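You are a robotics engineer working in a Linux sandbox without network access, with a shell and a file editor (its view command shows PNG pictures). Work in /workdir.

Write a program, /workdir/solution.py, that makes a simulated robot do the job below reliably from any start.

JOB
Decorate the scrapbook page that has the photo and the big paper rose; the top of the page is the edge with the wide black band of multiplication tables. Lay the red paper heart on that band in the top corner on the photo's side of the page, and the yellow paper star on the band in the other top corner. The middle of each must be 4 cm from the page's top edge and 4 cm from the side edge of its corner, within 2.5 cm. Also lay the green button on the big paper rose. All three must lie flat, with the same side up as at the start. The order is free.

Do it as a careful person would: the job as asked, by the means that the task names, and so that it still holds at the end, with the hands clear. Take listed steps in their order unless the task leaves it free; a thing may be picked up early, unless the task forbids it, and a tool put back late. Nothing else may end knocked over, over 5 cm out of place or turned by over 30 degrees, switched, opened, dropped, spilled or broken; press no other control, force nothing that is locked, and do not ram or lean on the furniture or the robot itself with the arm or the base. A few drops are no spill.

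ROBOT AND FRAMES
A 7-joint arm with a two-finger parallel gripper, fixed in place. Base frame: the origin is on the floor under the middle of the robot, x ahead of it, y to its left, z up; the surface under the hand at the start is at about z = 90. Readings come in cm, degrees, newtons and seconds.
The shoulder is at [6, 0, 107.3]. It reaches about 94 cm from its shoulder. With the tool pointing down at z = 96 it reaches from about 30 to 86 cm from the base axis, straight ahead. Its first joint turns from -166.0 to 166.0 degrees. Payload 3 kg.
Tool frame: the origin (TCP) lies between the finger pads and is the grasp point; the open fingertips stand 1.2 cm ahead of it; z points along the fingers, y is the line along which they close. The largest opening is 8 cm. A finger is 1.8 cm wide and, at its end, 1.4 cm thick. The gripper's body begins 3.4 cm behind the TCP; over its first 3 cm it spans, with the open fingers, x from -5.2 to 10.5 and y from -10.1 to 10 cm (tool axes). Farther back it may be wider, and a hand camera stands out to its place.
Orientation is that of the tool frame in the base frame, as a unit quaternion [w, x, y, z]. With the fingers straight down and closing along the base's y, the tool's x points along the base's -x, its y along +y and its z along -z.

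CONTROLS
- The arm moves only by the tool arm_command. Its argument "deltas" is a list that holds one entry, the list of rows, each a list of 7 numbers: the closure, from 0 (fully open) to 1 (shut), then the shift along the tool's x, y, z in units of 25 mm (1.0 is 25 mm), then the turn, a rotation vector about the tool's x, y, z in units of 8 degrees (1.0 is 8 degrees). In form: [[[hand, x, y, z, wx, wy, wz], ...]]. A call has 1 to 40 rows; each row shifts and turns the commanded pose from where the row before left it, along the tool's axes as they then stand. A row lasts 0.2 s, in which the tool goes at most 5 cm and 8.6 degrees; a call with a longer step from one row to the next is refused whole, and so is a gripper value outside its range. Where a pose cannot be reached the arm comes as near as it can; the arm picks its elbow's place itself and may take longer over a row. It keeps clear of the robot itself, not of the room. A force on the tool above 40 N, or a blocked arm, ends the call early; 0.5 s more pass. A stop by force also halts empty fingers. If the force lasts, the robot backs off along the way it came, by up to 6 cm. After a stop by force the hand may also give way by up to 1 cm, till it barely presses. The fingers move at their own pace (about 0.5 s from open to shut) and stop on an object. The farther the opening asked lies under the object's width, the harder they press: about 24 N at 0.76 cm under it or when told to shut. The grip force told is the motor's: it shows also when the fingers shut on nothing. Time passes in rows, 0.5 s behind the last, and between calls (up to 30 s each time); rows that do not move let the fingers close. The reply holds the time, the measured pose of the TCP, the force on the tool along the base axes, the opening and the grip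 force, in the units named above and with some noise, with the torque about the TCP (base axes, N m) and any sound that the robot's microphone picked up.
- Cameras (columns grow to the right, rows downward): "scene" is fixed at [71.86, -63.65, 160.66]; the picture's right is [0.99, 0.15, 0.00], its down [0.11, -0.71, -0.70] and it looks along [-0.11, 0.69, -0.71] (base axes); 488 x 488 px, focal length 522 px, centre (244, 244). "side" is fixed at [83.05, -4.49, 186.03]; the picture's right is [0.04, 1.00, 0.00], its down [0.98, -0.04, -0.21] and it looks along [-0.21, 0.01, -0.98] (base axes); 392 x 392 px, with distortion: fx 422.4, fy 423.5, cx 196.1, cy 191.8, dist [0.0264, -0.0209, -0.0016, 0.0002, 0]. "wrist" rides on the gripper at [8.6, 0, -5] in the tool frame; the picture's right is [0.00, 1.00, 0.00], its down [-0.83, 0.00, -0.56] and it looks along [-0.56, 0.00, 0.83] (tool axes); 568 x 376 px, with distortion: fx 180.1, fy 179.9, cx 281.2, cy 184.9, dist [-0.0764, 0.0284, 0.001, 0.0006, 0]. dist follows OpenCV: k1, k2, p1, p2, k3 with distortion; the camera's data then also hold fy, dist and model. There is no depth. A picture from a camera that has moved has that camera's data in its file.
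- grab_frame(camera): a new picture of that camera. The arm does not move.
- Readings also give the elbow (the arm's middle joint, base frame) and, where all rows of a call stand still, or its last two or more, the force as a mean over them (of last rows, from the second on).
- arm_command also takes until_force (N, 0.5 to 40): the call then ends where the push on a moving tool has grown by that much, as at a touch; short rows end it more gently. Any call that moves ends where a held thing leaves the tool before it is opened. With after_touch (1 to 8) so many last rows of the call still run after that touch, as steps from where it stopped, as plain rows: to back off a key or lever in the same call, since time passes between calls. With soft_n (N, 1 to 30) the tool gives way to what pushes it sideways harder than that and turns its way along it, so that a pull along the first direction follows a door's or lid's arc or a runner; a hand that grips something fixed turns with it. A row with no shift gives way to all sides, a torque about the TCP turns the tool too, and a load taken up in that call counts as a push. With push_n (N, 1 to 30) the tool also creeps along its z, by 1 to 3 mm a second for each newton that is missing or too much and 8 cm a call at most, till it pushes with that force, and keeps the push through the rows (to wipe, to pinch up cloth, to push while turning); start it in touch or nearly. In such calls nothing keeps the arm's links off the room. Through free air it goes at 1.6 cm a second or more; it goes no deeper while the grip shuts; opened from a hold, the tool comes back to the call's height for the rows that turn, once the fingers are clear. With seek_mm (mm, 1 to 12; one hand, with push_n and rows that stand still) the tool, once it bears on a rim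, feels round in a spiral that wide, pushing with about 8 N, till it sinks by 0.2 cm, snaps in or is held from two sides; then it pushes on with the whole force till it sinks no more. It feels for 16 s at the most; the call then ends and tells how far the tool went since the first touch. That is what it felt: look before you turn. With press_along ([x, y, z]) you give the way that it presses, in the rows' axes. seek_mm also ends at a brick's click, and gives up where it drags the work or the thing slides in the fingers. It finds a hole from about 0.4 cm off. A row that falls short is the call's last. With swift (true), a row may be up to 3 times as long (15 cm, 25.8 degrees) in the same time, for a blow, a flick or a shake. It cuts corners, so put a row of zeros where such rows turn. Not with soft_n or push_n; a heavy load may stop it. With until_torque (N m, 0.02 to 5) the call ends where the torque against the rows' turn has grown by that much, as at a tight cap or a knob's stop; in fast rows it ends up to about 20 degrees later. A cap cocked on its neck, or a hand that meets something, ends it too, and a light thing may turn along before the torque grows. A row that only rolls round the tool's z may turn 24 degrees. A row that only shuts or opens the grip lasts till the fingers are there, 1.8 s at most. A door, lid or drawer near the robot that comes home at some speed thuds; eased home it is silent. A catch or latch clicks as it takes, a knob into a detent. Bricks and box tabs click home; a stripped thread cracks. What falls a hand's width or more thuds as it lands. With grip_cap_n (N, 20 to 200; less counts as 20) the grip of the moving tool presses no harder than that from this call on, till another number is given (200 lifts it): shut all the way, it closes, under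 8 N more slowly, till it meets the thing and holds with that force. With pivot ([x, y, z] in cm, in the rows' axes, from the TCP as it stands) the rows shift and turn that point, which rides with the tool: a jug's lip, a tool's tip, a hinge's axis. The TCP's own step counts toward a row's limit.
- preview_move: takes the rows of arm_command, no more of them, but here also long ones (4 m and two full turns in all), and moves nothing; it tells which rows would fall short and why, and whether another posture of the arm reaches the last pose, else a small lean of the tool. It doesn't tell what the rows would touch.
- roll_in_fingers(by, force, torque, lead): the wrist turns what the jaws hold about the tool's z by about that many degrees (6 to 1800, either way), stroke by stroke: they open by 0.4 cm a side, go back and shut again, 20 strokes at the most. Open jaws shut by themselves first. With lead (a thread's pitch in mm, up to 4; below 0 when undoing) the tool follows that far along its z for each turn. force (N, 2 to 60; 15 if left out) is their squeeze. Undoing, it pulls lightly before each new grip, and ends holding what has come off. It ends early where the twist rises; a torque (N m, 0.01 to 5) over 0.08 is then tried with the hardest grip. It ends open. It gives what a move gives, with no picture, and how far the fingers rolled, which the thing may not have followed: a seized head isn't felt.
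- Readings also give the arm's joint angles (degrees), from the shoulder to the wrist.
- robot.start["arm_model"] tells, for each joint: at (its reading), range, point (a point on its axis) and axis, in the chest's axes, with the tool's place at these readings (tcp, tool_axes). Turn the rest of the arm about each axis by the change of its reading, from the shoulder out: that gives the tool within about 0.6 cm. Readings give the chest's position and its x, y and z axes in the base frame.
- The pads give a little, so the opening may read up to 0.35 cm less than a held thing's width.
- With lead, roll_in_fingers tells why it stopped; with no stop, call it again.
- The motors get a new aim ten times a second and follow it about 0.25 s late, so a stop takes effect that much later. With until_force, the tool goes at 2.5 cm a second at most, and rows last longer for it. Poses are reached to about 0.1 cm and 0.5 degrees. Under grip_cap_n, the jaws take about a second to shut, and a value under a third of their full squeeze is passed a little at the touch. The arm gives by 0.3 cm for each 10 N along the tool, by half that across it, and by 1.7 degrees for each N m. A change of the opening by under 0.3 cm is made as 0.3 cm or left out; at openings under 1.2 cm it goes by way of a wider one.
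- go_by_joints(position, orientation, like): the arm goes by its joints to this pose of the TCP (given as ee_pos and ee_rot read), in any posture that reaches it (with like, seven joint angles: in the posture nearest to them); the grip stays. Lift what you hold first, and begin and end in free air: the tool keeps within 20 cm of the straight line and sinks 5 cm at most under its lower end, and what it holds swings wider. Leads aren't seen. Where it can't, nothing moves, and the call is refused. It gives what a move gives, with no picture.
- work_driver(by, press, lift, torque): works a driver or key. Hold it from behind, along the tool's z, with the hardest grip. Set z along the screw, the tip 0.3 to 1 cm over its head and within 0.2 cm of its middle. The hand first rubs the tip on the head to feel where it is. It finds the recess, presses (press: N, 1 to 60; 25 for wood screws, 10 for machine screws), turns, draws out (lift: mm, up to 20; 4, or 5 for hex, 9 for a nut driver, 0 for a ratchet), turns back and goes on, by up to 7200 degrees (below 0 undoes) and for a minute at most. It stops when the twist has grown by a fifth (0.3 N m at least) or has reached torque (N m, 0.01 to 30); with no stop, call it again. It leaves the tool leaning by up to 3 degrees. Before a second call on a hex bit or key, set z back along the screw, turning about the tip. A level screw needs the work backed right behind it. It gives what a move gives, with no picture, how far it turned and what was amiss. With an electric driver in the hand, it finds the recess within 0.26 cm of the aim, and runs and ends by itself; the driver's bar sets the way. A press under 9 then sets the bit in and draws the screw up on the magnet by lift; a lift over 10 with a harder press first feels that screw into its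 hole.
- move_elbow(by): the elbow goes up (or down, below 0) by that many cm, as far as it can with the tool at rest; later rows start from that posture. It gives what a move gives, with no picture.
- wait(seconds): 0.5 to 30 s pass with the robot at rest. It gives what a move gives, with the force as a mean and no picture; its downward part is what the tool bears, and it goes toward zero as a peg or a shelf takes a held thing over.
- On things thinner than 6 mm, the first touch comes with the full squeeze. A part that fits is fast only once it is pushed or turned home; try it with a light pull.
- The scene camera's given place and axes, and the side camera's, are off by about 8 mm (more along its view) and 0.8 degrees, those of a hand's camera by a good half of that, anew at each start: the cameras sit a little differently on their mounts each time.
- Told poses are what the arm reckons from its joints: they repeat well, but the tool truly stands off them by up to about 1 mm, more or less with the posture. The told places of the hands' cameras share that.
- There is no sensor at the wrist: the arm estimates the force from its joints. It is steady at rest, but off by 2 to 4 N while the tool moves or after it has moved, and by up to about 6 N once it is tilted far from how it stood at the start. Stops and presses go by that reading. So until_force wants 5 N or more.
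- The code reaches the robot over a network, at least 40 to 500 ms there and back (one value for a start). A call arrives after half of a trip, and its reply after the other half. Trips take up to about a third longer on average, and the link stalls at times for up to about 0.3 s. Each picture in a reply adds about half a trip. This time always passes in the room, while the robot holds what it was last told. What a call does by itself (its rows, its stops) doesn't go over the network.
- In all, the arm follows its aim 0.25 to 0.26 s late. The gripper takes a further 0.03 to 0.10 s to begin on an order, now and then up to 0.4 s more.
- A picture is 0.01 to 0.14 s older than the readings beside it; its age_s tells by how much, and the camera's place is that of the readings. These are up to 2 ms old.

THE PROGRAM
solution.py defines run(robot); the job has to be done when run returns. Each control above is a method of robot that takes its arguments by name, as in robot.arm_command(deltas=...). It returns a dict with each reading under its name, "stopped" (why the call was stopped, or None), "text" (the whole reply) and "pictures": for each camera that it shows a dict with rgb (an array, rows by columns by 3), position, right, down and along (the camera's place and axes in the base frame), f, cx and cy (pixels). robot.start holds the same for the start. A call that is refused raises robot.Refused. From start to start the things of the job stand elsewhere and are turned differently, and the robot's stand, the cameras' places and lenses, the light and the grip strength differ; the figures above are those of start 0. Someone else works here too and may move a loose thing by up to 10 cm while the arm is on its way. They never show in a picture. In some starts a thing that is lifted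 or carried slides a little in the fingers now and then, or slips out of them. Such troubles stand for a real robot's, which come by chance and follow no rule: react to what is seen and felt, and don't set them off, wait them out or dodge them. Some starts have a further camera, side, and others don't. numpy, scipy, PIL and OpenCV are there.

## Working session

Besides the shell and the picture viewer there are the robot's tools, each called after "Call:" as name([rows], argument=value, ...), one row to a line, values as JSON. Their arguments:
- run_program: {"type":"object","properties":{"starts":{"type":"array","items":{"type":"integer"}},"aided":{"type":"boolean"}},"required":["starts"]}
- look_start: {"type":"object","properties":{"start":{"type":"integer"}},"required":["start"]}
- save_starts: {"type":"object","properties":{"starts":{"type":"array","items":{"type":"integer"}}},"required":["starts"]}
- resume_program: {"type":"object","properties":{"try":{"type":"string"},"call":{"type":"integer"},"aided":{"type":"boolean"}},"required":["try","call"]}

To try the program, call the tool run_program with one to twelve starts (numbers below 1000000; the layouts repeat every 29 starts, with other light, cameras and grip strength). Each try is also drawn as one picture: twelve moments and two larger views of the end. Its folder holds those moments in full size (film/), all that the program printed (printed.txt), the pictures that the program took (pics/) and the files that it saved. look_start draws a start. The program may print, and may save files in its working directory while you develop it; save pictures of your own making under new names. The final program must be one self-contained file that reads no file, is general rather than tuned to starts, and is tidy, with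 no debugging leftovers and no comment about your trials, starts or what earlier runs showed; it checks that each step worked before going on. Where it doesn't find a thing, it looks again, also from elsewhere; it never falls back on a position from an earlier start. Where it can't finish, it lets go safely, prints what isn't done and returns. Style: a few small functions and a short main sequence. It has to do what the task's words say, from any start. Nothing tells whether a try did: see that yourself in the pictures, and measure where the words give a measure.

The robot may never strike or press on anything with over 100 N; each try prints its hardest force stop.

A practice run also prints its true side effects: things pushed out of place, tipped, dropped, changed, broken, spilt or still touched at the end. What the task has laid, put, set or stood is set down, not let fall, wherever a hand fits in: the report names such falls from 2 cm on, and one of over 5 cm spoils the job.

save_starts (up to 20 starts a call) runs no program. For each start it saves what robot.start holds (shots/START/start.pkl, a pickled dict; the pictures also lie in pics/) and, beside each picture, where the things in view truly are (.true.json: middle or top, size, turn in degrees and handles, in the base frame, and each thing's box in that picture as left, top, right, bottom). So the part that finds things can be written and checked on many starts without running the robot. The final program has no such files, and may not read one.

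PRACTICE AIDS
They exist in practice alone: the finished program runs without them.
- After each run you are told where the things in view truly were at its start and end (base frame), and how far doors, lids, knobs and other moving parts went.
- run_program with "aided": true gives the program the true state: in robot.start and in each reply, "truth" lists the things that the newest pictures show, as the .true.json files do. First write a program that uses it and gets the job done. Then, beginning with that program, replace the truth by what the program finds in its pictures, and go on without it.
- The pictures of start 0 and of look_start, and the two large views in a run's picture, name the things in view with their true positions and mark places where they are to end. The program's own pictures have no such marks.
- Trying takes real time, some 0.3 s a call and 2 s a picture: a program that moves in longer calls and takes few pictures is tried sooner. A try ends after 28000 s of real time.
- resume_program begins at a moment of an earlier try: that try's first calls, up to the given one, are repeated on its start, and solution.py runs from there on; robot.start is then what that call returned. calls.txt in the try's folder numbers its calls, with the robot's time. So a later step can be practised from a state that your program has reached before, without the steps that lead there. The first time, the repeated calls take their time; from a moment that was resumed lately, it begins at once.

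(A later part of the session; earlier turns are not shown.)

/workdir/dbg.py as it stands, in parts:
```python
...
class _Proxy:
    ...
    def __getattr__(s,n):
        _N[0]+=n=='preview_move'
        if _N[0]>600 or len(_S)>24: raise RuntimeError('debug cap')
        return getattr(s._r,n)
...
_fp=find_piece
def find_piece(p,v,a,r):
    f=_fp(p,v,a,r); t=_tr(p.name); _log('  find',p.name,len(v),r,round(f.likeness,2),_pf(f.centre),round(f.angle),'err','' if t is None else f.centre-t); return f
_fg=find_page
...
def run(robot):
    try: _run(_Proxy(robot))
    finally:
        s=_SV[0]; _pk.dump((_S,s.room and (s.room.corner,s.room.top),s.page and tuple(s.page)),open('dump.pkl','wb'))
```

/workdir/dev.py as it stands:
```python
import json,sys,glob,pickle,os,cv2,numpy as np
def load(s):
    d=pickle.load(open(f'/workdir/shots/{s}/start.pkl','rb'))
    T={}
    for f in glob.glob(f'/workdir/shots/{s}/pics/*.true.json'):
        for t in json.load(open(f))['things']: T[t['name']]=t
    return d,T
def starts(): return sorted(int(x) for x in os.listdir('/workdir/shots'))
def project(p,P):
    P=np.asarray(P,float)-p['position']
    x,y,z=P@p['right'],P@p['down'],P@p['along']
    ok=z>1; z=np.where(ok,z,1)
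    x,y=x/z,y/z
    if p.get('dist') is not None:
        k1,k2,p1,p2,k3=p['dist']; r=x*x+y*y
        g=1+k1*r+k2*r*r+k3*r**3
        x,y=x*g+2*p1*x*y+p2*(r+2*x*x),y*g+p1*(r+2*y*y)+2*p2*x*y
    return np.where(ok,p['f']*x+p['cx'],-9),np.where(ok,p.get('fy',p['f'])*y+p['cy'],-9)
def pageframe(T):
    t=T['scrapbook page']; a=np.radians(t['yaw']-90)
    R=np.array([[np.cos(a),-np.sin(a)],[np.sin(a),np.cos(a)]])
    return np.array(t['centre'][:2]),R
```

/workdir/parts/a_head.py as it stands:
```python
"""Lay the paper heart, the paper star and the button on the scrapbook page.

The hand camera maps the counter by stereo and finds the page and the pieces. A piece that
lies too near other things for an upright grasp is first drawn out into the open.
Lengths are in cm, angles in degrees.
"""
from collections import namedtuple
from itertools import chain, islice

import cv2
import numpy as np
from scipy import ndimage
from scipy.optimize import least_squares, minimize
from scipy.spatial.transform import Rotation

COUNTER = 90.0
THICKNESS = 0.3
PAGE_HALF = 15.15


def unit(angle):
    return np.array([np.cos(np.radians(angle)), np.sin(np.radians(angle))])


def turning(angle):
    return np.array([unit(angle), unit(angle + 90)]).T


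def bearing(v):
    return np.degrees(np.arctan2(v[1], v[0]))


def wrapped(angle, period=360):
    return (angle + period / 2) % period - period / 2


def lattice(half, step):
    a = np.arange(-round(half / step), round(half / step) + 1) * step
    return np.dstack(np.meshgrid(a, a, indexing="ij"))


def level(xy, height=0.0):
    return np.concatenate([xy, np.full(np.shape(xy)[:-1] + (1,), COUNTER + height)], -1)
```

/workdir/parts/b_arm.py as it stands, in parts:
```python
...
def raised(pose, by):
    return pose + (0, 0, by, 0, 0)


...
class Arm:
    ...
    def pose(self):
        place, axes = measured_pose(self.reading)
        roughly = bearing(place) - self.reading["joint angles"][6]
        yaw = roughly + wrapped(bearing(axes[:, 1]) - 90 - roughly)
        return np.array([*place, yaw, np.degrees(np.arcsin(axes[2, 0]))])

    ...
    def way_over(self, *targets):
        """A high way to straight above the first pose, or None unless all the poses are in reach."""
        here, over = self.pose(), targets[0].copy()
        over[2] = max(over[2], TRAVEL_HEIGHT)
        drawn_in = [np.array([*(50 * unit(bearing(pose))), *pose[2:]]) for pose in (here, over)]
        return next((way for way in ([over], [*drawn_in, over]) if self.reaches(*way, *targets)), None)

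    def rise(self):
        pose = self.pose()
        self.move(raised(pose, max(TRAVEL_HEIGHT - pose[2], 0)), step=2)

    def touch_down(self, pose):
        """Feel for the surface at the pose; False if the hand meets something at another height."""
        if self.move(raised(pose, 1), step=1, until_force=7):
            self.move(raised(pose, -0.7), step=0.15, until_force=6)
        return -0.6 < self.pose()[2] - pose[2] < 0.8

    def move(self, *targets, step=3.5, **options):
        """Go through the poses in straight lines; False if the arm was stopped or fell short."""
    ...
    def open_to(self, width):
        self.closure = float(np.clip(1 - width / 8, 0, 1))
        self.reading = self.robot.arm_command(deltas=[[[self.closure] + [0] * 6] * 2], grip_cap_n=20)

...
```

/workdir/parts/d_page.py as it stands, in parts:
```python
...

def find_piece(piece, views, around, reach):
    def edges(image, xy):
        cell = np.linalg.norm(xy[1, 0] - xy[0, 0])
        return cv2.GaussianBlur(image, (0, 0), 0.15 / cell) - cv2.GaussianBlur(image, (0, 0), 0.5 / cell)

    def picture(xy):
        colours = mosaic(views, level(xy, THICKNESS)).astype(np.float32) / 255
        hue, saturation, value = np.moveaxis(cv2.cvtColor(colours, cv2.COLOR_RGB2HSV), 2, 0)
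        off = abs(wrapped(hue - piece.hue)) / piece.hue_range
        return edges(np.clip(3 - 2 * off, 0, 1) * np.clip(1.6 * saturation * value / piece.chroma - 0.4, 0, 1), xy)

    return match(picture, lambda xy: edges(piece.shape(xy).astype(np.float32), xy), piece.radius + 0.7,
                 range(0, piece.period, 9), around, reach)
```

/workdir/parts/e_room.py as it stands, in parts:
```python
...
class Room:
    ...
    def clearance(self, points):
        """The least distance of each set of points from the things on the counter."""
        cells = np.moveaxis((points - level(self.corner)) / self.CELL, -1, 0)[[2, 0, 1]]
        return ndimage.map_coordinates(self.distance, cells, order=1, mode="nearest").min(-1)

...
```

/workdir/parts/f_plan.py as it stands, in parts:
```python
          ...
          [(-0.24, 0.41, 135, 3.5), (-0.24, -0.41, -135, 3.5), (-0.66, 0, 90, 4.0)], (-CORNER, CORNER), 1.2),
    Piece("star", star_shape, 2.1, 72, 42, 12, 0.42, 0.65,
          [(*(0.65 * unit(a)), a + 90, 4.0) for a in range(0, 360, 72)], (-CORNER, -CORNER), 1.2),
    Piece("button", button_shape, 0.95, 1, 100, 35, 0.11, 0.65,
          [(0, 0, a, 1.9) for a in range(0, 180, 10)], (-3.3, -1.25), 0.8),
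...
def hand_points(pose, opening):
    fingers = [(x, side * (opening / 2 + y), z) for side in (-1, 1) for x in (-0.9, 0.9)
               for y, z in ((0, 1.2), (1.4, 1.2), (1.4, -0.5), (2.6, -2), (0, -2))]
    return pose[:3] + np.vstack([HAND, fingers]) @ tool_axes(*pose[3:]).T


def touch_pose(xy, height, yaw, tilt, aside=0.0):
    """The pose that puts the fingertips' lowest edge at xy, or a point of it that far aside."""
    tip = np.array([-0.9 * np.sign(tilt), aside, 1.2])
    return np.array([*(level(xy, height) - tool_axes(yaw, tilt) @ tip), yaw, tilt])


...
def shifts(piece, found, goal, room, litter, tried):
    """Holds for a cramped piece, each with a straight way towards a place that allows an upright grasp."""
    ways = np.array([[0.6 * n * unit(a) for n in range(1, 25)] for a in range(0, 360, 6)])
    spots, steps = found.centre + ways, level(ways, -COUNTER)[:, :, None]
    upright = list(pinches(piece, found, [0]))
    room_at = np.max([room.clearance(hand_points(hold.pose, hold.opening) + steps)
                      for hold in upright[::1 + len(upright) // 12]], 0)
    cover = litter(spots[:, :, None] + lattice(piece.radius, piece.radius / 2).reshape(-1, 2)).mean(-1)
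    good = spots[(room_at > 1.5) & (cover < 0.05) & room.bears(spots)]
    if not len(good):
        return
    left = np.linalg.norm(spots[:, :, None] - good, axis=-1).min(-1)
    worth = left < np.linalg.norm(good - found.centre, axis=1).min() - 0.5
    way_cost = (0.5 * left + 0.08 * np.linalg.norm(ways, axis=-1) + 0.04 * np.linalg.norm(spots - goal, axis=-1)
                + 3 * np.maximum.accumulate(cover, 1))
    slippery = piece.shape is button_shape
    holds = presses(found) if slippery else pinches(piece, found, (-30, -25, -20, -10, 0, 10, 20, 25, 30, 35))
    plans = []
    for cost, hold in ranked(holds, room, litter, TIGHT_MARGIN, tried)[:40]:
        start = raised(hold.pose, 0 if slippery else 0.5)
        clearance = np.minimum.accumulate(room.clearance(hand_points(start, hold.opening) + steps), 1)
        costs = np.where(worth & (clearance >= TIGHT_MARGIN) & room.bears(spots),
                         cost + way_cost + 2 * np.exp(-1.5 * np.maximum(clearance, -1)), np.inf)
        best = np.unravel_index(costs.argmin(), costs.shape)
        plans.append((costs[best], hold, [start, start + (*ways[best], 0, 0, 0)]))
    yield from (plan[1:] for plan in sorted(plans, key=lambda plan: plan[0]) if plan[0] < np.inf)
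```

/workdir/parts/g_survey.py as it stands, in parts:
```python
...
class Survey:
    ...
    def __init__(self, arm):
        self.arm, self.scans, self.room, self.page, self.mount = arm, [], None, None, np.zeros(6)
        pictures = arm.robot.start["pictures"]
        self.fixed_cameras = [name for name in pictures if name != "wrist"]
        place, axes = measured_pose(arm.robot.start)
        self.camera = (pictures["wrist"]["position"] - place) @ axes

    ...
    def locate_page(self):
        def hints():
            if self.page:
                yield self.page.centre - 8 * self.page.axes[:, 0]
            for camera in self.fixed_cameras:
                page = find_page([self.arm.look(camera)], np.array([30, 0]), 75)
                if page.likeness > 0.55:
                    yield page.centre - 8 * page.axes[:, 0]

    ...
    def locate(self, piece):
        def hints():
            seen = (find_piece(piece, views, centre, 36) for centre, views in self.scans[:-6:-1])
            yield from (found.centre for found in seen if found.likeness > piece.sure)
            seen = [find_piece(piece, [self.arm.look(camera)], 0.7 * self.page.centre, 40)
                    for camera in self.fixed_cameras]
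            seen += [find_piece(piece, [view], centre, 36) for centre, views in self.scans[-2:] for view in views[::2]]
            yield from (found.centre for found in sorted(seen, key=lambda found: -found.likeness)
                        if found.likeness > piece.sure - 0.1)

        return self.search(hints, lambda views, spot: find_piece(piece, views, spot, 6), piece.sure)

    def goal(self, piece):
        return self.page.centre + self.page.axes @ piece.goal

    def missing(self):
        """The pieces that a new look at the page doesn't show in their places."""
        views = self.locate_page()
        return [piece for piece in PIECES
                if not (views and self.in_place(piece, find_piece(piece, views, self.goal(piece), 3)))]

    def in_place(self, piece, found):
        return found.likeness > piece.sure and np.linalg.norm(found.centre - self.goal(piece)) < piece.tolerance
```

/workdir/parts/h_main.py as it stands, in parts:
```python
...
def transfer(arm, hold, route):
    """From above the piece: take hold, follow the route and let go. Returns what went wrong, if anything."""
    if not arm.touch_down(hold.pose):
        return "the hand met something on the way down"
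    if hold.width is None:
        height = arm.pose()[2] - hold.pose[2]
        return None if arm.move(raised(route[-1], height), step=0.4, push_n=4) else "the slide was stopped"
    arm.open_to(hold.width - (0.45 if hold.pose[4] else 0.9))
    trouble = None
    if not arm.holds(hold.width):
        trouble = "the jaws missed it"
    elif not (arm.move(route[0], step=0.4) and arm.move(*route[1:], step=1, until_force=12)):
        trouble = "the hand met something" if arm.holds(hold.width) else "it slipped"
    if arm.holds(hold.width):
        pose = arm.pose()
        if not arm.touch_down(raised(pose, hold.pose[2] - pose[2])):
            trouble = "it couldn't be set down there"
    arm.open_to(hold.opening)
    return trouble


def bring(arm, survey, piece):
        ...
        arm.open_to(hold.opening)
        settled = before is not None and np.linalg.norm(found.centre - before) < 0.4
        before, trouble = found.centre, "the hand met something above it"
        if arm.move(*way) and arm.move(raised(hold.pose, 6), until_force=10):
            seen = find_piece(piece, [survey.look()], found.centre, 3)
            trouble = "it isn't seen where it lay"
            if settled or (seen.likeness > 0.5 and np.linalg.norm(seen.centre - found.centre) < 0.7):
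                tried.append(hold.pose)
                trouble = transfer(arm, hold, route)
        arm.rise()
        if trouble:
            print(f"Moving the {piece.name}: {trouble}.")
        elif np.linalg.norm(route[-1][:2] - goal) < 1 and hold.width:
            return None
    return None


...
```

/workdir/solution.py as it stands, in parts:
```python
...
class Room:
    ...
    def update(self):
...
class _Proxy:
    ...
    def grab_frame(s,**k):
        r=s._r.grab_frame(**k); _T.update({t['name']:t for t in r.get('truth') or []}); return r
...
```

```bash
cd /workdir
cat parts/a_head.py parts/b_arm.py parts/c_view.py parts/d_page.py parts/f_plan.py > solution.py && cat >> solution.py <<'E'
def run(robot):
    out=open('log.txt','w'); np.set_printoptions(precision=2,suppress=True)
    def log(*x): print(*x,file=out,flush=True)
    arm=Arm(robot); T={t['name']:t for t in robot.start['truth']}
    def truth():
        T.update({t['name']:t for t in robot.grab_frame(camera='wrist')['truth']}); return np.array(T['button']['centre'][:2])
    arm.rise(); home=np.array([59.,-3])
    def lift(): p=arm.pose(); arm.move(raised(p,96-p[2]))
    def fetch(n,to):
        c=np.array(T[n]['centre'][:2]); p=touch_pose(c,0,90,0); arm.open_to(6 if n!='button' else 3.5); arm.rise(); arm.move(*arm.way_over(p)); arm.move(raised(p,5),until_force=10); arm.touch_down(p); arm.open_to(1 if n=='button' else 3)
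        q=touch_pose(np.array(to),0,90,0); arm.move(raised(p,1.4)); arm.move(raised(q,1.4),until_force=12); arm.touch_down(q); arm.open_to(6); lift()
    log({n:T[n]['centre'] for n in ('button','paper heart','paper star')})
    for n,to in (('paper heart',(69,6)),('paper star',(69,-16))): fetch(n,to)
    for mode in (.25,.45,10):
      for tilt,aside,along,pull in ((0,4.7,0,1),(5,4.7,0,1),(5,5.6,0,1),(5,5.6,.5,1),(5,5.6,-.5,1),(0,5.6,1,1),(-10,5.6,0,1),(5,5.6,0,-1),(0,5.9,0,1)):
        c=truth()
        if abs(c[0]-home[0])>2.5 or abs(c[1]-home[1])>9: fetch('button',home); c=truth()
        sg=1 if c[1]<home[1] else -1
        arm.open_to(8); p=touch_pose(c+along*unit(0),.3,0,tilt,-sg*pull*aside); arm.move(raised(p,5)); ok=arm.touch_down(p); z=arm.pose()[2]-p[2]; f0=arm.reading['ft_force']
        e=p+(0,7*sg,z,0,0)
        if mode>1: arm.move(e,step=.4,push_n=mode)
        else: arm.move(raised(p,z-mode),raised(e,-mode),step=.3,until_force=28)
        r=arm.reading; lift(); d=truth()-c
        log(mode,tilt,aside,along,pull,'z',round(z,2),round(r['ee_pos'][2]-p[2],2),f0,r['ft_force'],'moved',d*sg,T['button']['tilt'],(r['stopped'] or '')[:60])
E
python -c "
from dev import *
for s in (0,2,13,19):
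    d,T=load(s); print(s,[(n,T[n]['centre'][:2]) for n in ('scrapbook page','button','paper heart','paper star')])"
```

```text
0 [('scrapbook page', [80.0, -5.0]), ('button', [51.0, 14.6]), ('paper heart', [62.4, -16.5]), ('paper star', [56.7, -1.2])]
2 [('scrapbook page', [80.0, -5.0]), ('button', [57.3, -15.0]), ('paper heart', [61.7, -14.2]), ('paper star', [60.0, 7.1])]
13 [('scrapbook page', [80.0, -5.0]), ('button', [57.9, -10.5]), ('paper heart', [52.7, -3.0]), ('paper star', [47.7, -24.2])]
19 [('scrapbook page', [75.0, -5.0]), ('button', [33.8, 10.5]), ('paper heart', [52.9, -12.0]), ('paper star', [56.8, 7.7])]
```

```bash
cd /workdir && python - <<'E'
s=open('solution.py').read()
s=s.replace("home=np.array([59.,-3])","home=np.array([56.,-3])").replace("touch_pose(c,0,90,0)","touch_pose(c,0,175,0)").replace("touch_pose(np.array(to),0,90,0)","touch_pose(np.array(to),0,175,0)")
s=s.replace("    for n,to in (('paper heart',(69,6)),('paper star',(69,-16))): fetch(n,to)\n","")
s=s.replace("abs(c[0]-home[0])>2.5","abs(c[0]-home[0])>1.2").replace("touch_pose(c+along*unit(0),.3,0,tilt,-sg*pull*aside)","touch_pose(c+along*unit(180),.3,180,tilt,-sg*pull*aside*-1*-1*-1*-1)")
s=s.replace("-sg*pull*aside*-1*-1*-1*-1","sg*pull*aside")
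open('solution.py','w').write(s)
E
python -c "
from solution import *
print(touch_pose(np.array([56.,-3]),.3,180,0,4.7))"
```

```text
[ 56.    1.7  91.5 180.    0. ]
```

Call:
run_program(starts=[2], aided=true)

```text
start 2: the program ran to its end; ended at 450 s after 247 calls; force stops 0; side effects: none; picture: runs/013_start2/film.png
truly, at the start (base frame, cm): paper heart middle [61.7, -14.2, 90.1], turned 176.0 degrees; scrapbook page middle [80.0, -5.0, 90.0], turned 90.0 degrees; paper star middle [60.0, 7.1, 90.1], turned -160.0 degrees; button middle [57.3, -15.0, 90.1], turned 16.0 degrees; paper rose middle [78.9, -7.2, 90.3], turned 90.0 degrees; hole punch lever middle [42.5, 20.1, 95.8], turned to -0.0 degrees (shut 0.0, open 16.0); tags drawer middle [41.0, 2.9, 97.0], slid to 0.0 (shut 0.0, open 7.5); hole punch middle [41.5, 20.0, 91.9], turned 95.0 degrees; water glass middle [40.0, 35.0, 94.6], turned 90.0 degrees; scraps drawer middle [41.0, 2.9, 92.0], slid to 0.0 (shut 0.0, open 7.5); gems drawer middle [41.0, -5.0, 97.0], slid to 0.0 (shut 0.0, open 7.5); trim chest middle [40.3, -5.0, 95.2], turned 90.0 degrees; spares drawer middle [41.0, -5.0, 92.0], slid to 0.0 (shut 0.0, open 7.5); tiny paper scrap middle [56.7, 15.6, 90.0], turned 90.0 degrees; buttons drawer middle [41.0, -12.9, 97.0], slid to 0.0 (shut 0.0, open 7.5); large paper scrap middle [61.2, 22.8, 90.2], turned 90.0 degrees
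truly, at the end (base frame, cm): paper heart middle [61.7, -14.2, 90.1], turned 176.0 degrees; scrapbook page middle [80.0, -5.0, 90.0], turned 90.0 degrees; paper star middle [60.3, 7.9, 90.1], turned 153.0 degrees; button middle [56.4, 3.7, 90.1], turned 19.0 degrees; paper rose middle [78.9, -7.2, 90.3], turned 90.0 degrees; tiny paper scrap middle [56.7, 15.6, 90.0], turned 90.0 degrees; checked paper scrap middle [62.0, 17.9, 90.2], turned 90.0 degrees; curved paper scrap middle [64.8, 18.0, 90.2], turned 90.0 degrees; large paper scrap middle [61.2, 22.8, 90.2], turned 90.0 degrees; tags drawer middle [41.0, 2.9, 97.0], slid to 0.0 (shut 0.0, open 7.5); scraps drawer middle [41.0, 2.9, 92.0], slid to 0.0 (shut 0.0, open 7.5); hole punch lever middle [42.5, 20.1, 95.8], turned to -0.0 degrees (shut 0.0, open 16.0); hole punch middle [41.5, 20.0, 91.9], turned 95.0 degrees; red checked paper scrap middle [61.5, 28.1, 90.2], turned 90.0 degrees; gems drawer middle [41.0, -5.0, 97.0], slid to 0.0 (shut 0.0, open 7.5); spares drawer middle [41.0, -5.0, 92.0], slid to 0.0 (shut 0.0, open 7.5)
truly, parts that move: hole punch lever turns from 0 (shut) to 16 (open) degrees: -0 at the start, -0 to -0 on the way, -0 at the end; tags drawer slides from 0 (shut) to 75 (open) mm: 0 at the start, 0 to 0 on the way, 0 at the end; scraps drawer slides from 0 (shut) to 75 (open) mm: 0 at the start, 0 to 0 on the way, 0 at the end; gems drawer slides from 0 (shut) to 75 (open) mm: 0 at the start, 0 to 0 on the way, 0 at the end; spares drawer slides from 0 (shut) to 75 (open) mm: 0 at the start, 0 to 0 on the way, 0 at the end; buttons drawer slides from 0 (shut) to 75 (open) mm: 0 at the start, 0 to 0 on the way, 0 at the end; studs drawer slides from 0 (shut) to 75 (open) mm: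 0 at the start, 0 to 0 on the way, 0 at the end
```

```bash
cd /workdir && cat runs/013_start2/log.txt
```

```text
{'button': [57.3, -15.0, 90.1], 'paper heart': [61.7, -14.2, 90.1], 'paper star': [60.0, 7.1, 90.1]}
0.25 0 4.7 0 1 z 0.01 0.02 [-2.0, 1.1, 0.5] [-0.8, -2.8, 3.5] moved [0.  6.9] 0 
0.25 5 4.7 0 1 z 0.04 -0.02 [-1.3, 0.1, 0.7] [-0.8, 1.9, 4.9] moved [-0.1  6.9] 0 
0.25 5 5.6 0 1 z 0.01 -0.01 [-2.4, 0.8, -0.7] [-1.1, -2.3, 5.5] moved [0.  6.7] 0 
0.25 5 5.6 0.5 1 z 0.02 -0.02 [-1.4, -0.7, -0.8] [-1.9, 2.7, 4.5] moved [-0.   6.9] 0 
0.25 5 5.6 -0.5 1 z 0.01 -0.05 [-2.7, -0.9, -0.8] [-1.6, -3.1, 3.8] moved [0.1 7.1] 0 
0.25 0 5.6 1 1 z 0.03 -0.05 [-1.1, 1.1, 0.8] [-1.6, 3.1, 5.2] moved [-0.   6.9] 0 
0.25 -10 5.6 0 1 z 0.05 -0.05 [-2.5, 0.2, 0.3] [-1.8, -1.8, 3.8] moved [0.  6.8] 0 
0.25 5 5.6 0 -1 z 0.03 -0.02 [-0.9, 0.1, -0.5] [-1.3, 2.3, 3.4] moved [-0.2  6.7] 0 
0.25 0 5.9 0 1 z -0.01 0.0 [-1.6, 0.2, -0.7] [-1.4, 3.1, 4.5] moved [-0.1  6.8] 0 
0.45 0 4.7 0 1 z 0.06 -0.07 [-2.4, -1.5, -1.0] [-0.5, -2.6, 6.1] moved [0.1 6.8] 0 
0.45 5 4.7 0 1 z 0.05 -0.04 [-2.5, -0.8, 0.7] [-1.5, 2.1, 7.7] moved [-0.   6.8] 0 
0.45 5 5.6 0 1 z 0.01 -0.09 [-1.1, -0.2, 1.1] [-0.4, -3.4, 6.9] moved [0.1 6.9] 0 
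0.45 5 5.6 0.5 1 z 0.01 -0.09 [-1.8, 0.8, -1.3] [-2.1, 2.1, 6.7] moved [0.1 6.8] 0 
0.45 5 5.6 -0.5 1 z 0.03 -0.08 [-2.3, 0.1, 0.7] [-0.8, -2.0, 5.9] moved [0.  6.8] 0 
0.45 0 5.6 1 1 z 0.03 -0.1 [-2.5, -0.7, -0.9] [-1.0, 2.9, 8.7] moved [0.1 6.8] 0 
0.45 -10 5.6 0 1 z 0.01 -0.1 [-2.1, 0.7, 0.5] [-1.6, -3.9, 7.9] moved [0.1 6.7] 0 
0.45 5 5.6 0 -1 z 0.03 -0.14 [-2.5, -0.3, 1.2] [-2.3, 3.6, 8.9] moved [-0.1  6.8] 0 
0.45 0 5.9 0 1 z 0.06 -0.09 [-2.3, 0.9, -0.3] [-0.5, -3.4, 7.3] moved [0.  6.8] 0 
10 0 4.7 0 1 z 0.01 -0.03 [-1.7, -0.2, -1.0] [-1.6, 5.1, 11.4] moved [-0.2  6.8] 0 
10 5 4.7 0 1 z 0.03 -0.06 [-1.9, 0.7, -0.1] [-2.2, -3.5, 8.9] moved [0.  6.9] 0 
10 5 5.6 0 1 z 0.03 -0.16 [-2.9, 0.1, 1.4] [-1.7, 5.3, 11.9] moved [-0.1  6.8] 0 
10 5 5.6 0.5 1 z 0.02 -0.12 [-1.7, 0.2, 0.1] [-3.7, -3.6, 8.7] moved [0.2 7. ] 0 
10 5 5.6 -0.5 1 z 0.04 -0.16 [-1.1, -0.4, -0.3] [-1.9, 3.7, 8.4] moved [-0.1  6.8] 0 
10 0 5.6 1 1 z -0.01 -0.07 [-2.3, 1.8, 1.8] [-1.7, -2.9, 8.5] moved [0.2 6.7] 0 
10 -10 5.6 0 1 z -0.03 -0.17 [-2.2, 2.1, 1.5] [-2.0, -4.6, 11.1] moved [-0.1  6.8] 0 
10 5 5.6 0 -1 z 0.01 -0.12 [-1.8, -0.2, -0.7] [-0.3, 4.4, 10.2] moved [-0.1  6.9] 0 
10 0 5.9 0 1 z 0.0 -0.1 [-2.2, 0.4, 0.4] [-1.6, -5.1, 9.3] moved [0.1 6.9] 0 
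```

```bash
cd /workdir
python - <<'E'
def sub(f,*pairs):
    s=open(f).read()
    for a,b in pairs:
        assert a in s,a
        s=s.replace(a,b)
    open(f,'w').write(s)
sub('parts/h_main.py',('''        height = arm.pose()[2] - hold.pose[2]
        return None if arm.move(raised(route[-1], height), step=0.4, push_n=4) else "the slide was stopped"
''','''        pressed = [raised(pose, arm.pose()[2] - hold.pose[2] - 0.45) for pose in route]
        return None if arm.move(*pressed, step=0.3, until_force=18) else "the slide was stopped"
'''),('''                trouble = transfer(arm, hold, route)
''','''                trouble = transfer(arm, hold, route)
                survey.left_at[piece.name] = found.centre + (arm.pose() - hold.pose)[:2]
'''))
sub('parts/d_page.py',('def find_piece(piece, views, around, reach):','def find_piece(piece, views, around, reach, height=THICKNESS):'),('level(xy, THICKNESS)','level(xy, height)'))
sub('parts/f_plan.py',('''    room_at = np.max([room.clearance(hand_points(hold.pose, hold.opening) + steps)
                      for hold in upright[::1 + len(upright) // 12]], 0)''','''    room_at = np.sort([room.clearance(hand_points(hold.pose, hold.opening) + steps)
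                       for hold in upright[::1 + len(upright) // 12]], 0)[-2]'''),('0.42, 0.65,','0.42, 0.7,'),('0.11, 0.65,','0.11, 0.72,'))
sub('parts/g_survey.py',('''        pictures = arm.robot''','''        self.left_at = {}
        pictures = arm.robot'''),('''        def hints():
            seen = (''','''        def hints():
            if piece.name in self.left_at:
                yield self.left_at[piece.name]
            seen = ('''),('lambda views, spot: find_piece(piece, views, spot, 6), piece.sure)','lambda views, spot: find_near(piece, views, spot, 6), piece.sure)'),
('find_piece(piece, views, self.goal(piece), 3)','find_near(piece, views, self.goal(piece), 2)'),('found.likeness > piece.sure and np','found.likeness > 0.55 and np'))
s=open('parts/d_page.py').read().rstrip()+'''


def find_near(piece, views, around, reach):
    """The better match of the piece lying on the counter or page, or on the rose."""
    return max((find_piece(piece, views, around, reach, THICKNESS + under) for under in (0, ROSE_HEIGHT)),
               key=lambda found: found.likeness)

'''
open('parts/d_page.py','w').write(s)
sub('parts/a_head.py',('PAGE_HALF = 15.15\n','ROSE_HEIGHT = 0.6\nPAGE_HALF = 15.15\n'))
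sub('dbg.py',("def find_piece(p,v,a,r):\n    f=_fp(p,v,a,r);","def find_piece(p,v,a,r,h=.3):\n    f=_fp(p,v,a,r,h);"),("len(v),r,round","len(v),r,h,round"),("_pk.dump((_S,","_pk.dump((_S[-3:],"),("len(_S)>24","len(_S)>18"))
E
sh mk.sh
cat > sumlog.sh <<'E'
for d in "$@"; do echo "== $d"; grep -v "cmd .*elb [0-9.]* $\|as much as was ask\|find .* \(36\|40\) 0.3\|touch True\|-> None\|^  page 1" $d/log.txt | sed 's/ \[[-0-9., ]*,[-0-9., ]*\]$//; s/  */ /g' | cut -c1-200; done
E
```

```text
739 core.py
```

Call:
run_program(starts=[11,19,18], aided=true)

```text
start 11: the program ran to its end; ended at 529 s after 436 calls; force stops 0; side effects: none; picture: runs/014_start11/film.png
truly, at the start (base frame, cm): paper heart middle [43.3, 19.3, 90.1], turned 145.0 degrees; scrapbook page middle [56.6, 63.6, 90.0], turned 135.0 degrees; paper star middle [30.3, 62.1, 90.1], turned 119.0 degrees; button middle [18.4, 47.7, 90.1], turned 78.0 degrees; paper rose middle [57.3, 61.3, 90.3], turned 135.0 degrees; tags drawer middle [23.4, 41.6, 97.0], slid to 0.0 (shut 0.0, open 7.5); hole punch lever middle [12.3, 54.9, 95.8], turned to -0.0 degrees (shut 0.0, open 16.0); gems drawer middle [29.0, 36.0, 97.0], slid to 0.0 (shut 0.0, open 7.5); hole punch middle [11.7, 54.1, 91.9], turned 140.0 degrees; scraps drawer middle [23.4, 41.6, 92.0], slid to 0.0 (shut 0.0, open 7.5); trim chest middle [28.5, 35.6, 95.2], turned 135.0 degrees; spares drawer middle [29.0, 36.0, 92.0], slid to 0.0 (shut 0.0, open 7.5); tiny paper scrap middle [25.6, 61.7, 90.0], turned 135.0 degrees; buttons drawer middle [34.5, 30.5, 97.0], slid to 0.0 (shut 0.0, open 7.5); water glass middle [0.0, 63.6, 94.6], turned 135.0 degrees; checked paper scrap middle [27.6, 67.2, 90.2], turned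 135.0 degrees
truly, at the end (base frame, cm): paper heart middle [40.8, 63.7, 90.2], turned 146.0 degrees; scrapbook page middle [56.5, 63.7, 90.0], turned 135.0 degrees; paper star middle [56.5, 47.7, 90.2], turned 137.0 degrees; button middle [55.3, 60.4, 90.7], turned 77.0 degrees; paper rose middle [57.3, 61.4, 90.4], turned 135.0 degrees; park photo middle [57.0, 70.0, 90.1], turned 135.0 degrees; clear cap middle [25.2, 80.0, 100.2], turned 83.0 degrees; pearl mist pump middle [25.2, 80.0, 100.3], slid to -0.0 (shut 0.0, open 0.5); checked paper scrap middle [27.6, 67.2, 90.2], turned 135.0 degrees; border punch lever middle [31.7, 85.4, 93.5], turned to -0.0 degrees (shut 0.0, open 14.0); pearl mist bottle middle [25.2, 80.0, 94.6], turned 83.0 degrees; border punch middle [31.8, 85.2, 91.2], turned 125.0 degrees; ink blending tool middle [41.8, 92.7, 95.6], turned 121.0 degrees; large paper scrap middle [23.6, 70.0, 90.2], turned 135.0 degrees; brown ink pad middle [42.4, 93.0, 91.0], turned 122.0 degrees; lid of the brown ink pad middle [42.4, 93.0, 90.6], turned 122.0 degrees
truly, parts that move: tags drawer slides from 0 (shut) to 75 (open) mm: 0 at the start, 0 to 0 on the way, 0 at the end; hole punch lever turns from 0 (shut) to 16 (open) degrees: -0 at the start, -0 to -0 on the way, -0 at the end; gems drawer slides from 0 (shut) to 75 (open) mm: 0 at the start, 0 to 0 on the way, 0 at the end; scraps drawer slides from 0 (shut) to 75 (open) mm: 0 at the start, 0 to 0 on the way, 0 at the end; spares drawer slides from 0 (shut) to 75 (open) mm: 0 at the start, 0 to 0 on the way, 0 at the end; buttons drawer slides from 0 (shut) to 75 (open) mm: 0 at the start, 0 to 0 on the way, 0 at the end; studs drawer slides from 0 (shut) to 75 (open) mm: 0 at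 the start, 0 to 0 on the way, 0 at the end; pearl mist pump slides from 0 (shut) to 5 (open) mm: -0 at the start, -0 to -0 on the way, -0 at the end
Moving the heart: it slipped.
Moving the star: it slipped.
Moving the button: it isn't seen where it lay.
The heart, the star and the button lie in their places.

start 19: the program crashed; ended at 693 s after 635 calls; force stops 0; side effects: none; picture: runs/014_start19/film.png
truly, at the start (base frame, cm): paper heart middle [52.9, -12.0, 90.1], turned -153.0 degrees; scrapbook page middle [75.0, -5.0, 90.0], turned 90.0 degrees; paper star middle [56.8, 7.7, 90.1], turned 89.0 degrees; button middle [33.8, 10.5, 90.1], turned 132.0 degrees; paper rose middle [73.9, -7.1, 90.3], turned 90.0 degrees; gems drawer middle [36.0, -5.0, 97.0], slid to 0.0 (shut 0.0, open 7.5); tags drawer middle [36.0, 2.9, 97.0], slid to 0.0 (shut 0.0, open 7.5); trim chest middle [35.4, -5.0, 95.2], turned 90.0 degrees; buttons drawer middle [36.0, -12.8, 97.0], slid to 0.0 (shut 0.0, open 7.5); spares drawer middle [36.0, -5.0, 92.0], slid to 0.0 (shut 0.0, open 7.5); scraps drawer middle [36.0, 2.9, 92.0], slid to 0.0 (shut 0.0, open 7.5); studs drawer middle [36.0, -12.8, 92.0], slid to 0.0 (shut 0.0, open 7.5); hole punch lever middle [37.5, 20.1, 95.8], turned to -0.0 degrees (shut 0.0, open 16.0); hole punch middle [36.5, 20.0, 91.9], turned 95.0 degrees; tiny paper scrap middle [51.7, 15.6, 90.0], turned 90.0 degrees; tape runner middle [50.9, -23.2, 90.8], turned 12.0 degrees
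truly, at the end (base frame, cm): paper heart middle [63.4, 6.6, 90.2], turned -149.0 degrees; scrapbook page middle [74.5, -4.6, 90.0], turned 91.0 degrees; paper star middle [63.4, -16.2, 90.2], turned 101.0 degrees; button middle [36.0, 11.1, 90.1], turned 132.0 degrees; paper rose middle [73.5, -6.9, 90.3], turned 91.0 degrees; hole punch lever middle [37.9, 20.2, 95.8], turned to -0.0 degrees (shut 0.0, open 16.0); clear cap middle [64.4, 28.8, 100.2], turned 38.0 degrees; pearl mist pump middle [64.4, 28.8, 100.3], slid to -0.0 (shut 0.0, open 0.5); large paper scrap middle [56.2, 22.8, 90.2], turned 90.0 degrees; hole punch middle [36.9, 20.1, 91.9], turned 96.0 degrees; tiny paper scrap middle [51.7, 15.6, 90.0], turned 90.0 degrees; red checked paper scrap middle [56.5, 28.1, 90.2], turned 90.0 degrees; checked paper scrap middle [57.0, 18.0, 90.2], turned 90.0 degrees; lid of the black ink pad middle [51.3, 37.8, 91.3], turned -142.0 degrees; water glass middle [35.0, 35.0, 94.6], turned 90.0 degrees; pearl mist bottle middle [64.4, 28.8, 94.6], turned 38.0 degrees
truly, parts that move: gems drawer slides from 0 (shut) to 75 (open) mm: 0 at the start, 0 to 0 on the way, 0 at the end; tags drawer slides from 0 (shut) to 75 (open) mm: 0 at the start, 0 to 0 on the way, 0 at the end; buttons drawer slides from 0 (shut) to 75 (open) mm: 0 at the start, 0 to 0 on the way, 0 at the end; spares drawer slides from 0 (shut) to 75 (open) mm: 0 at the start, 0 to 0 on the way, 0 at the end; scraps drawer slides from 0 (shut) to 75 (open) mm: 0 at the start, 0 to 0 on the way, 0 at the end; studs drawer slides from 0 (shut) to 75 (open) mm: 0 at the start, 0 to 0 on the way, 0 at the end; hole punch lever turns from 0 (shut) to 16 (open) degrees: -0 at the start, -0 to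 -0 on the way, -0 at the end; pearl mist pump slides from 0 (shut) to 5 (open) mm: -0 at the start, -0 to -0 on the way, -0 at the end
Moving the heart: it slipped.
Moving the star: it isn't seen where it lay.
No clear way to move the button yet.
No clear way to move the button yet.
No clear way to move the button yet.
Moving the button: it isn't seen where it lay.
Moving the button: the hand met something on the way down.
Traceback (most recent call last):
  File "solution.py", line 96, in reaches
    return "every row is in reach" in self.robot.preview_move(deltas=[self.rows(targets, 15, 40)])["text"]
                                      ^^^^^^^^^^^^^^^^^^^^^^^
  File "solution.py", line 757, in __getattr__
    if _N[0]>600 or len(_S)>18: raise RuntimeError('debug cap')
                                ^^^^^^^^^^^^^^^^^^^^^^^^^^^^^^^
RuntimeError: debug cap

During handling of the above exception, another exception occurred:

Traceback (most recent call last):
  File "solution.py", line 786, in run
    try: _run(_Proxy(robot))
         ~~~~^^^^^^^^^^^^^^^
  File "solution.py", line 735, in run
    bring(arm, survey, piece)
    ~~~~~^^^^^^^^^^^^^^^^^^^^
  File "solution.py", line 703, in bring
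    way, hold, route = next((plan for plan in plans if plan[0]), [None] * 3)
                       ~~~~^^^^^^^^^^^^^^^^^^^^^^^^^^^^^^^^^^^^^^^^^^^^^^^^^
  File "solution.py", line 703, in <genexpr>
    way, hold, route = next((plan for plan in plans if plan[0]), [None] * 3)
                                              ^^^^^
  File "solution.py", line 701, in <genexpr>
    plans = ((arm.way_over(hold.pose, *route), hold, route)
              ~~~~~~~~~~~~^^^^^^^^^^^^^^^^^^^
  File "solution.py", line 105, in way_over
    return next((way for way in ([over], [*drawn_in, over]) if self.reaches(*way, *targets)), None)
  File "solution.py", line 105, in <genexpr>
    return next((way for way in ([over], [*drawn_in, over]) if self.reaches(*way, *targets)), None)
                                                               ~~~~~~~~~~~~^^^^^^^^^^^^^^^^
  File "solution.py", line 97, in reaches
    except self.robot.Refused:
           ^^^^^^^^^^^^^^^^^^
  File "solution.py", line 757, in __getattr__
    if _N[0]>600 or len(_S)>18: raise RuntimeError('debug cap')
                                ^^^^^^^^^^^^^^^^^^^^^^^^^^^^^^^
RuntimeError: debug cap

start 18: the program ran to its end; ended at 458 s after 352 calls; force stops 0; side effects: none; picture: runs/014_start18/film.png
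truly, at the start (base frame, cm): paper heart middle [42.9, 35.4, 90.1], turned -176.0 degrees; scrapbook page middle [53.0, 53.0, 90.0], turned 135.0 degrees; paper star middle [23.8, 39.4, 90.1], turned -54.0 degrees; button middle [30.0, 59.7, 90.1], turned -17.0 degrees; paper rose middle [53.8, 50.7, 90.3], turned 135.0 degrees; hole punch lever middle [8.8, 44.3, 95.8], turned to -0.0 degrees (shut 0.0, open 16.0); tags drawer middle [19.9, 31.0, 97.0], slid to 0.0 (shut 0.0, open 7.5); hole punch middle [8.1, 43.5, 91.9], turned 140.0 degrees; tiny paper scrap middle [22.0, 51.1, 90.0], turned 135.0 degrees; clear cap middle [21.6, 69.4, 100.2], turned 83.0 degrees; pearl mist pump middle [21.6, 69.4, 100.3], slid to -0.0 (shut 0.0, open 0.5); scraps drawer middle [19.9, 31.0, 92.0], slid to 0.0 (shut 0.0, open 7.5); checked paper scrap middle [24.1, 56.5, 90.2], turned 135.0 degrees; gems drawer middle [25.4, 25.4, 97.0], slid to 0.0 (shut 0.0, open 7.5); large paper scrap middle [20.1, 59.4, 90.2], turned 135.0 degrees; curved paper scrap middle [26.0, 58.5, 90.2], turned 135.0 degrees
truly, at the end (base frame, cm): paper heart middle [37.4, 52.9, 90.2], turned 173.0 degrees; scrapbook page middle [53.2, 52.9, 90.0], turned 135.0 degrees; paper star middle [53.3, 37.5, 90.2], turned -53.0 degrees; button middle [51.6, 49.8, 90.7], turned -17.0 degrees; paper rose middle [53.9, 50.7, 90.3], turned 135.0 degrees; park photo middle [53.6, 59.2, 90.1], turned 135.0 degrees; curved paper scrap middle [26.0, 58.5, 90.2], turned 135.0 degrees; ink blending tool middle [38.3, 82.1, 95.6], turned 121.0 degrees; checked paper scrap middle [24.1, 56.5, 90.2], turned 135.0 degrees; clear cap middle [21.6, 69.4, 100.2], turned 83.0 degrees; pearl mist pump middle [21.6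, 69.4, 100.3], slid to -0.0 (shut 0.0, open 0.5); border punch lever middle [28.2, 74.8, 93.5], turned to -0.0 degrees (shut 0.0, open 14.0); brown ink pad middle [38.9, 82.4, 91.0], turned 122.0 degrees; lid of the brown ink pad middle [38.9, 82.4, 90.6], turned 122.0 degrees; tiny paper scrap middle [22.0, 51.1, 90.0], turned 135.0 degrees; border punch middle [28.3, 74.6, 91.2], turned 125.0 degrees
truly, parts that move: hole punch lever turns from 0 (shut) to 16 (open) degrees: -0 at the start, -0 to -0 on the way, -0 at the end; tags drawer slides from 0 (shut) to 75 (open) mm: 0 at the start, 0 to 0 on the way, 0 at the end; pearl mist pump slides from 0 (shut) to 5 (open) mm: -0 at the start, -0 to -0 on the way, -0 at the end; scraps drawer slides from 0 (shut) to 75 (open) mm: 0 at the start, 0 to 0 on the way, 0 at the end; gems drawer slides from 0 (shut) to 75 (open) mm: 0 at the start, 0 to 0 on the way, 0 at the end; buttons drawer slides from 0 (shut) to 75 (open) mm: 0 at the start, 0 to 0 on the way, 0 at the end; studs drawer slides from 0 (shut) to 75 (open) mm: 0 at the start, 0 to 0 on the way, 0 at the end; spares drawer slides from 0 (shut) to 75 (open) mm: 0 at the start, 0 to 0 on the way, 0 at the end
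Moving the heart: it isn't seen where it lay.
Moving the button: it isn't seen where it lay.
The heart, the star and the button lie in their places.
```

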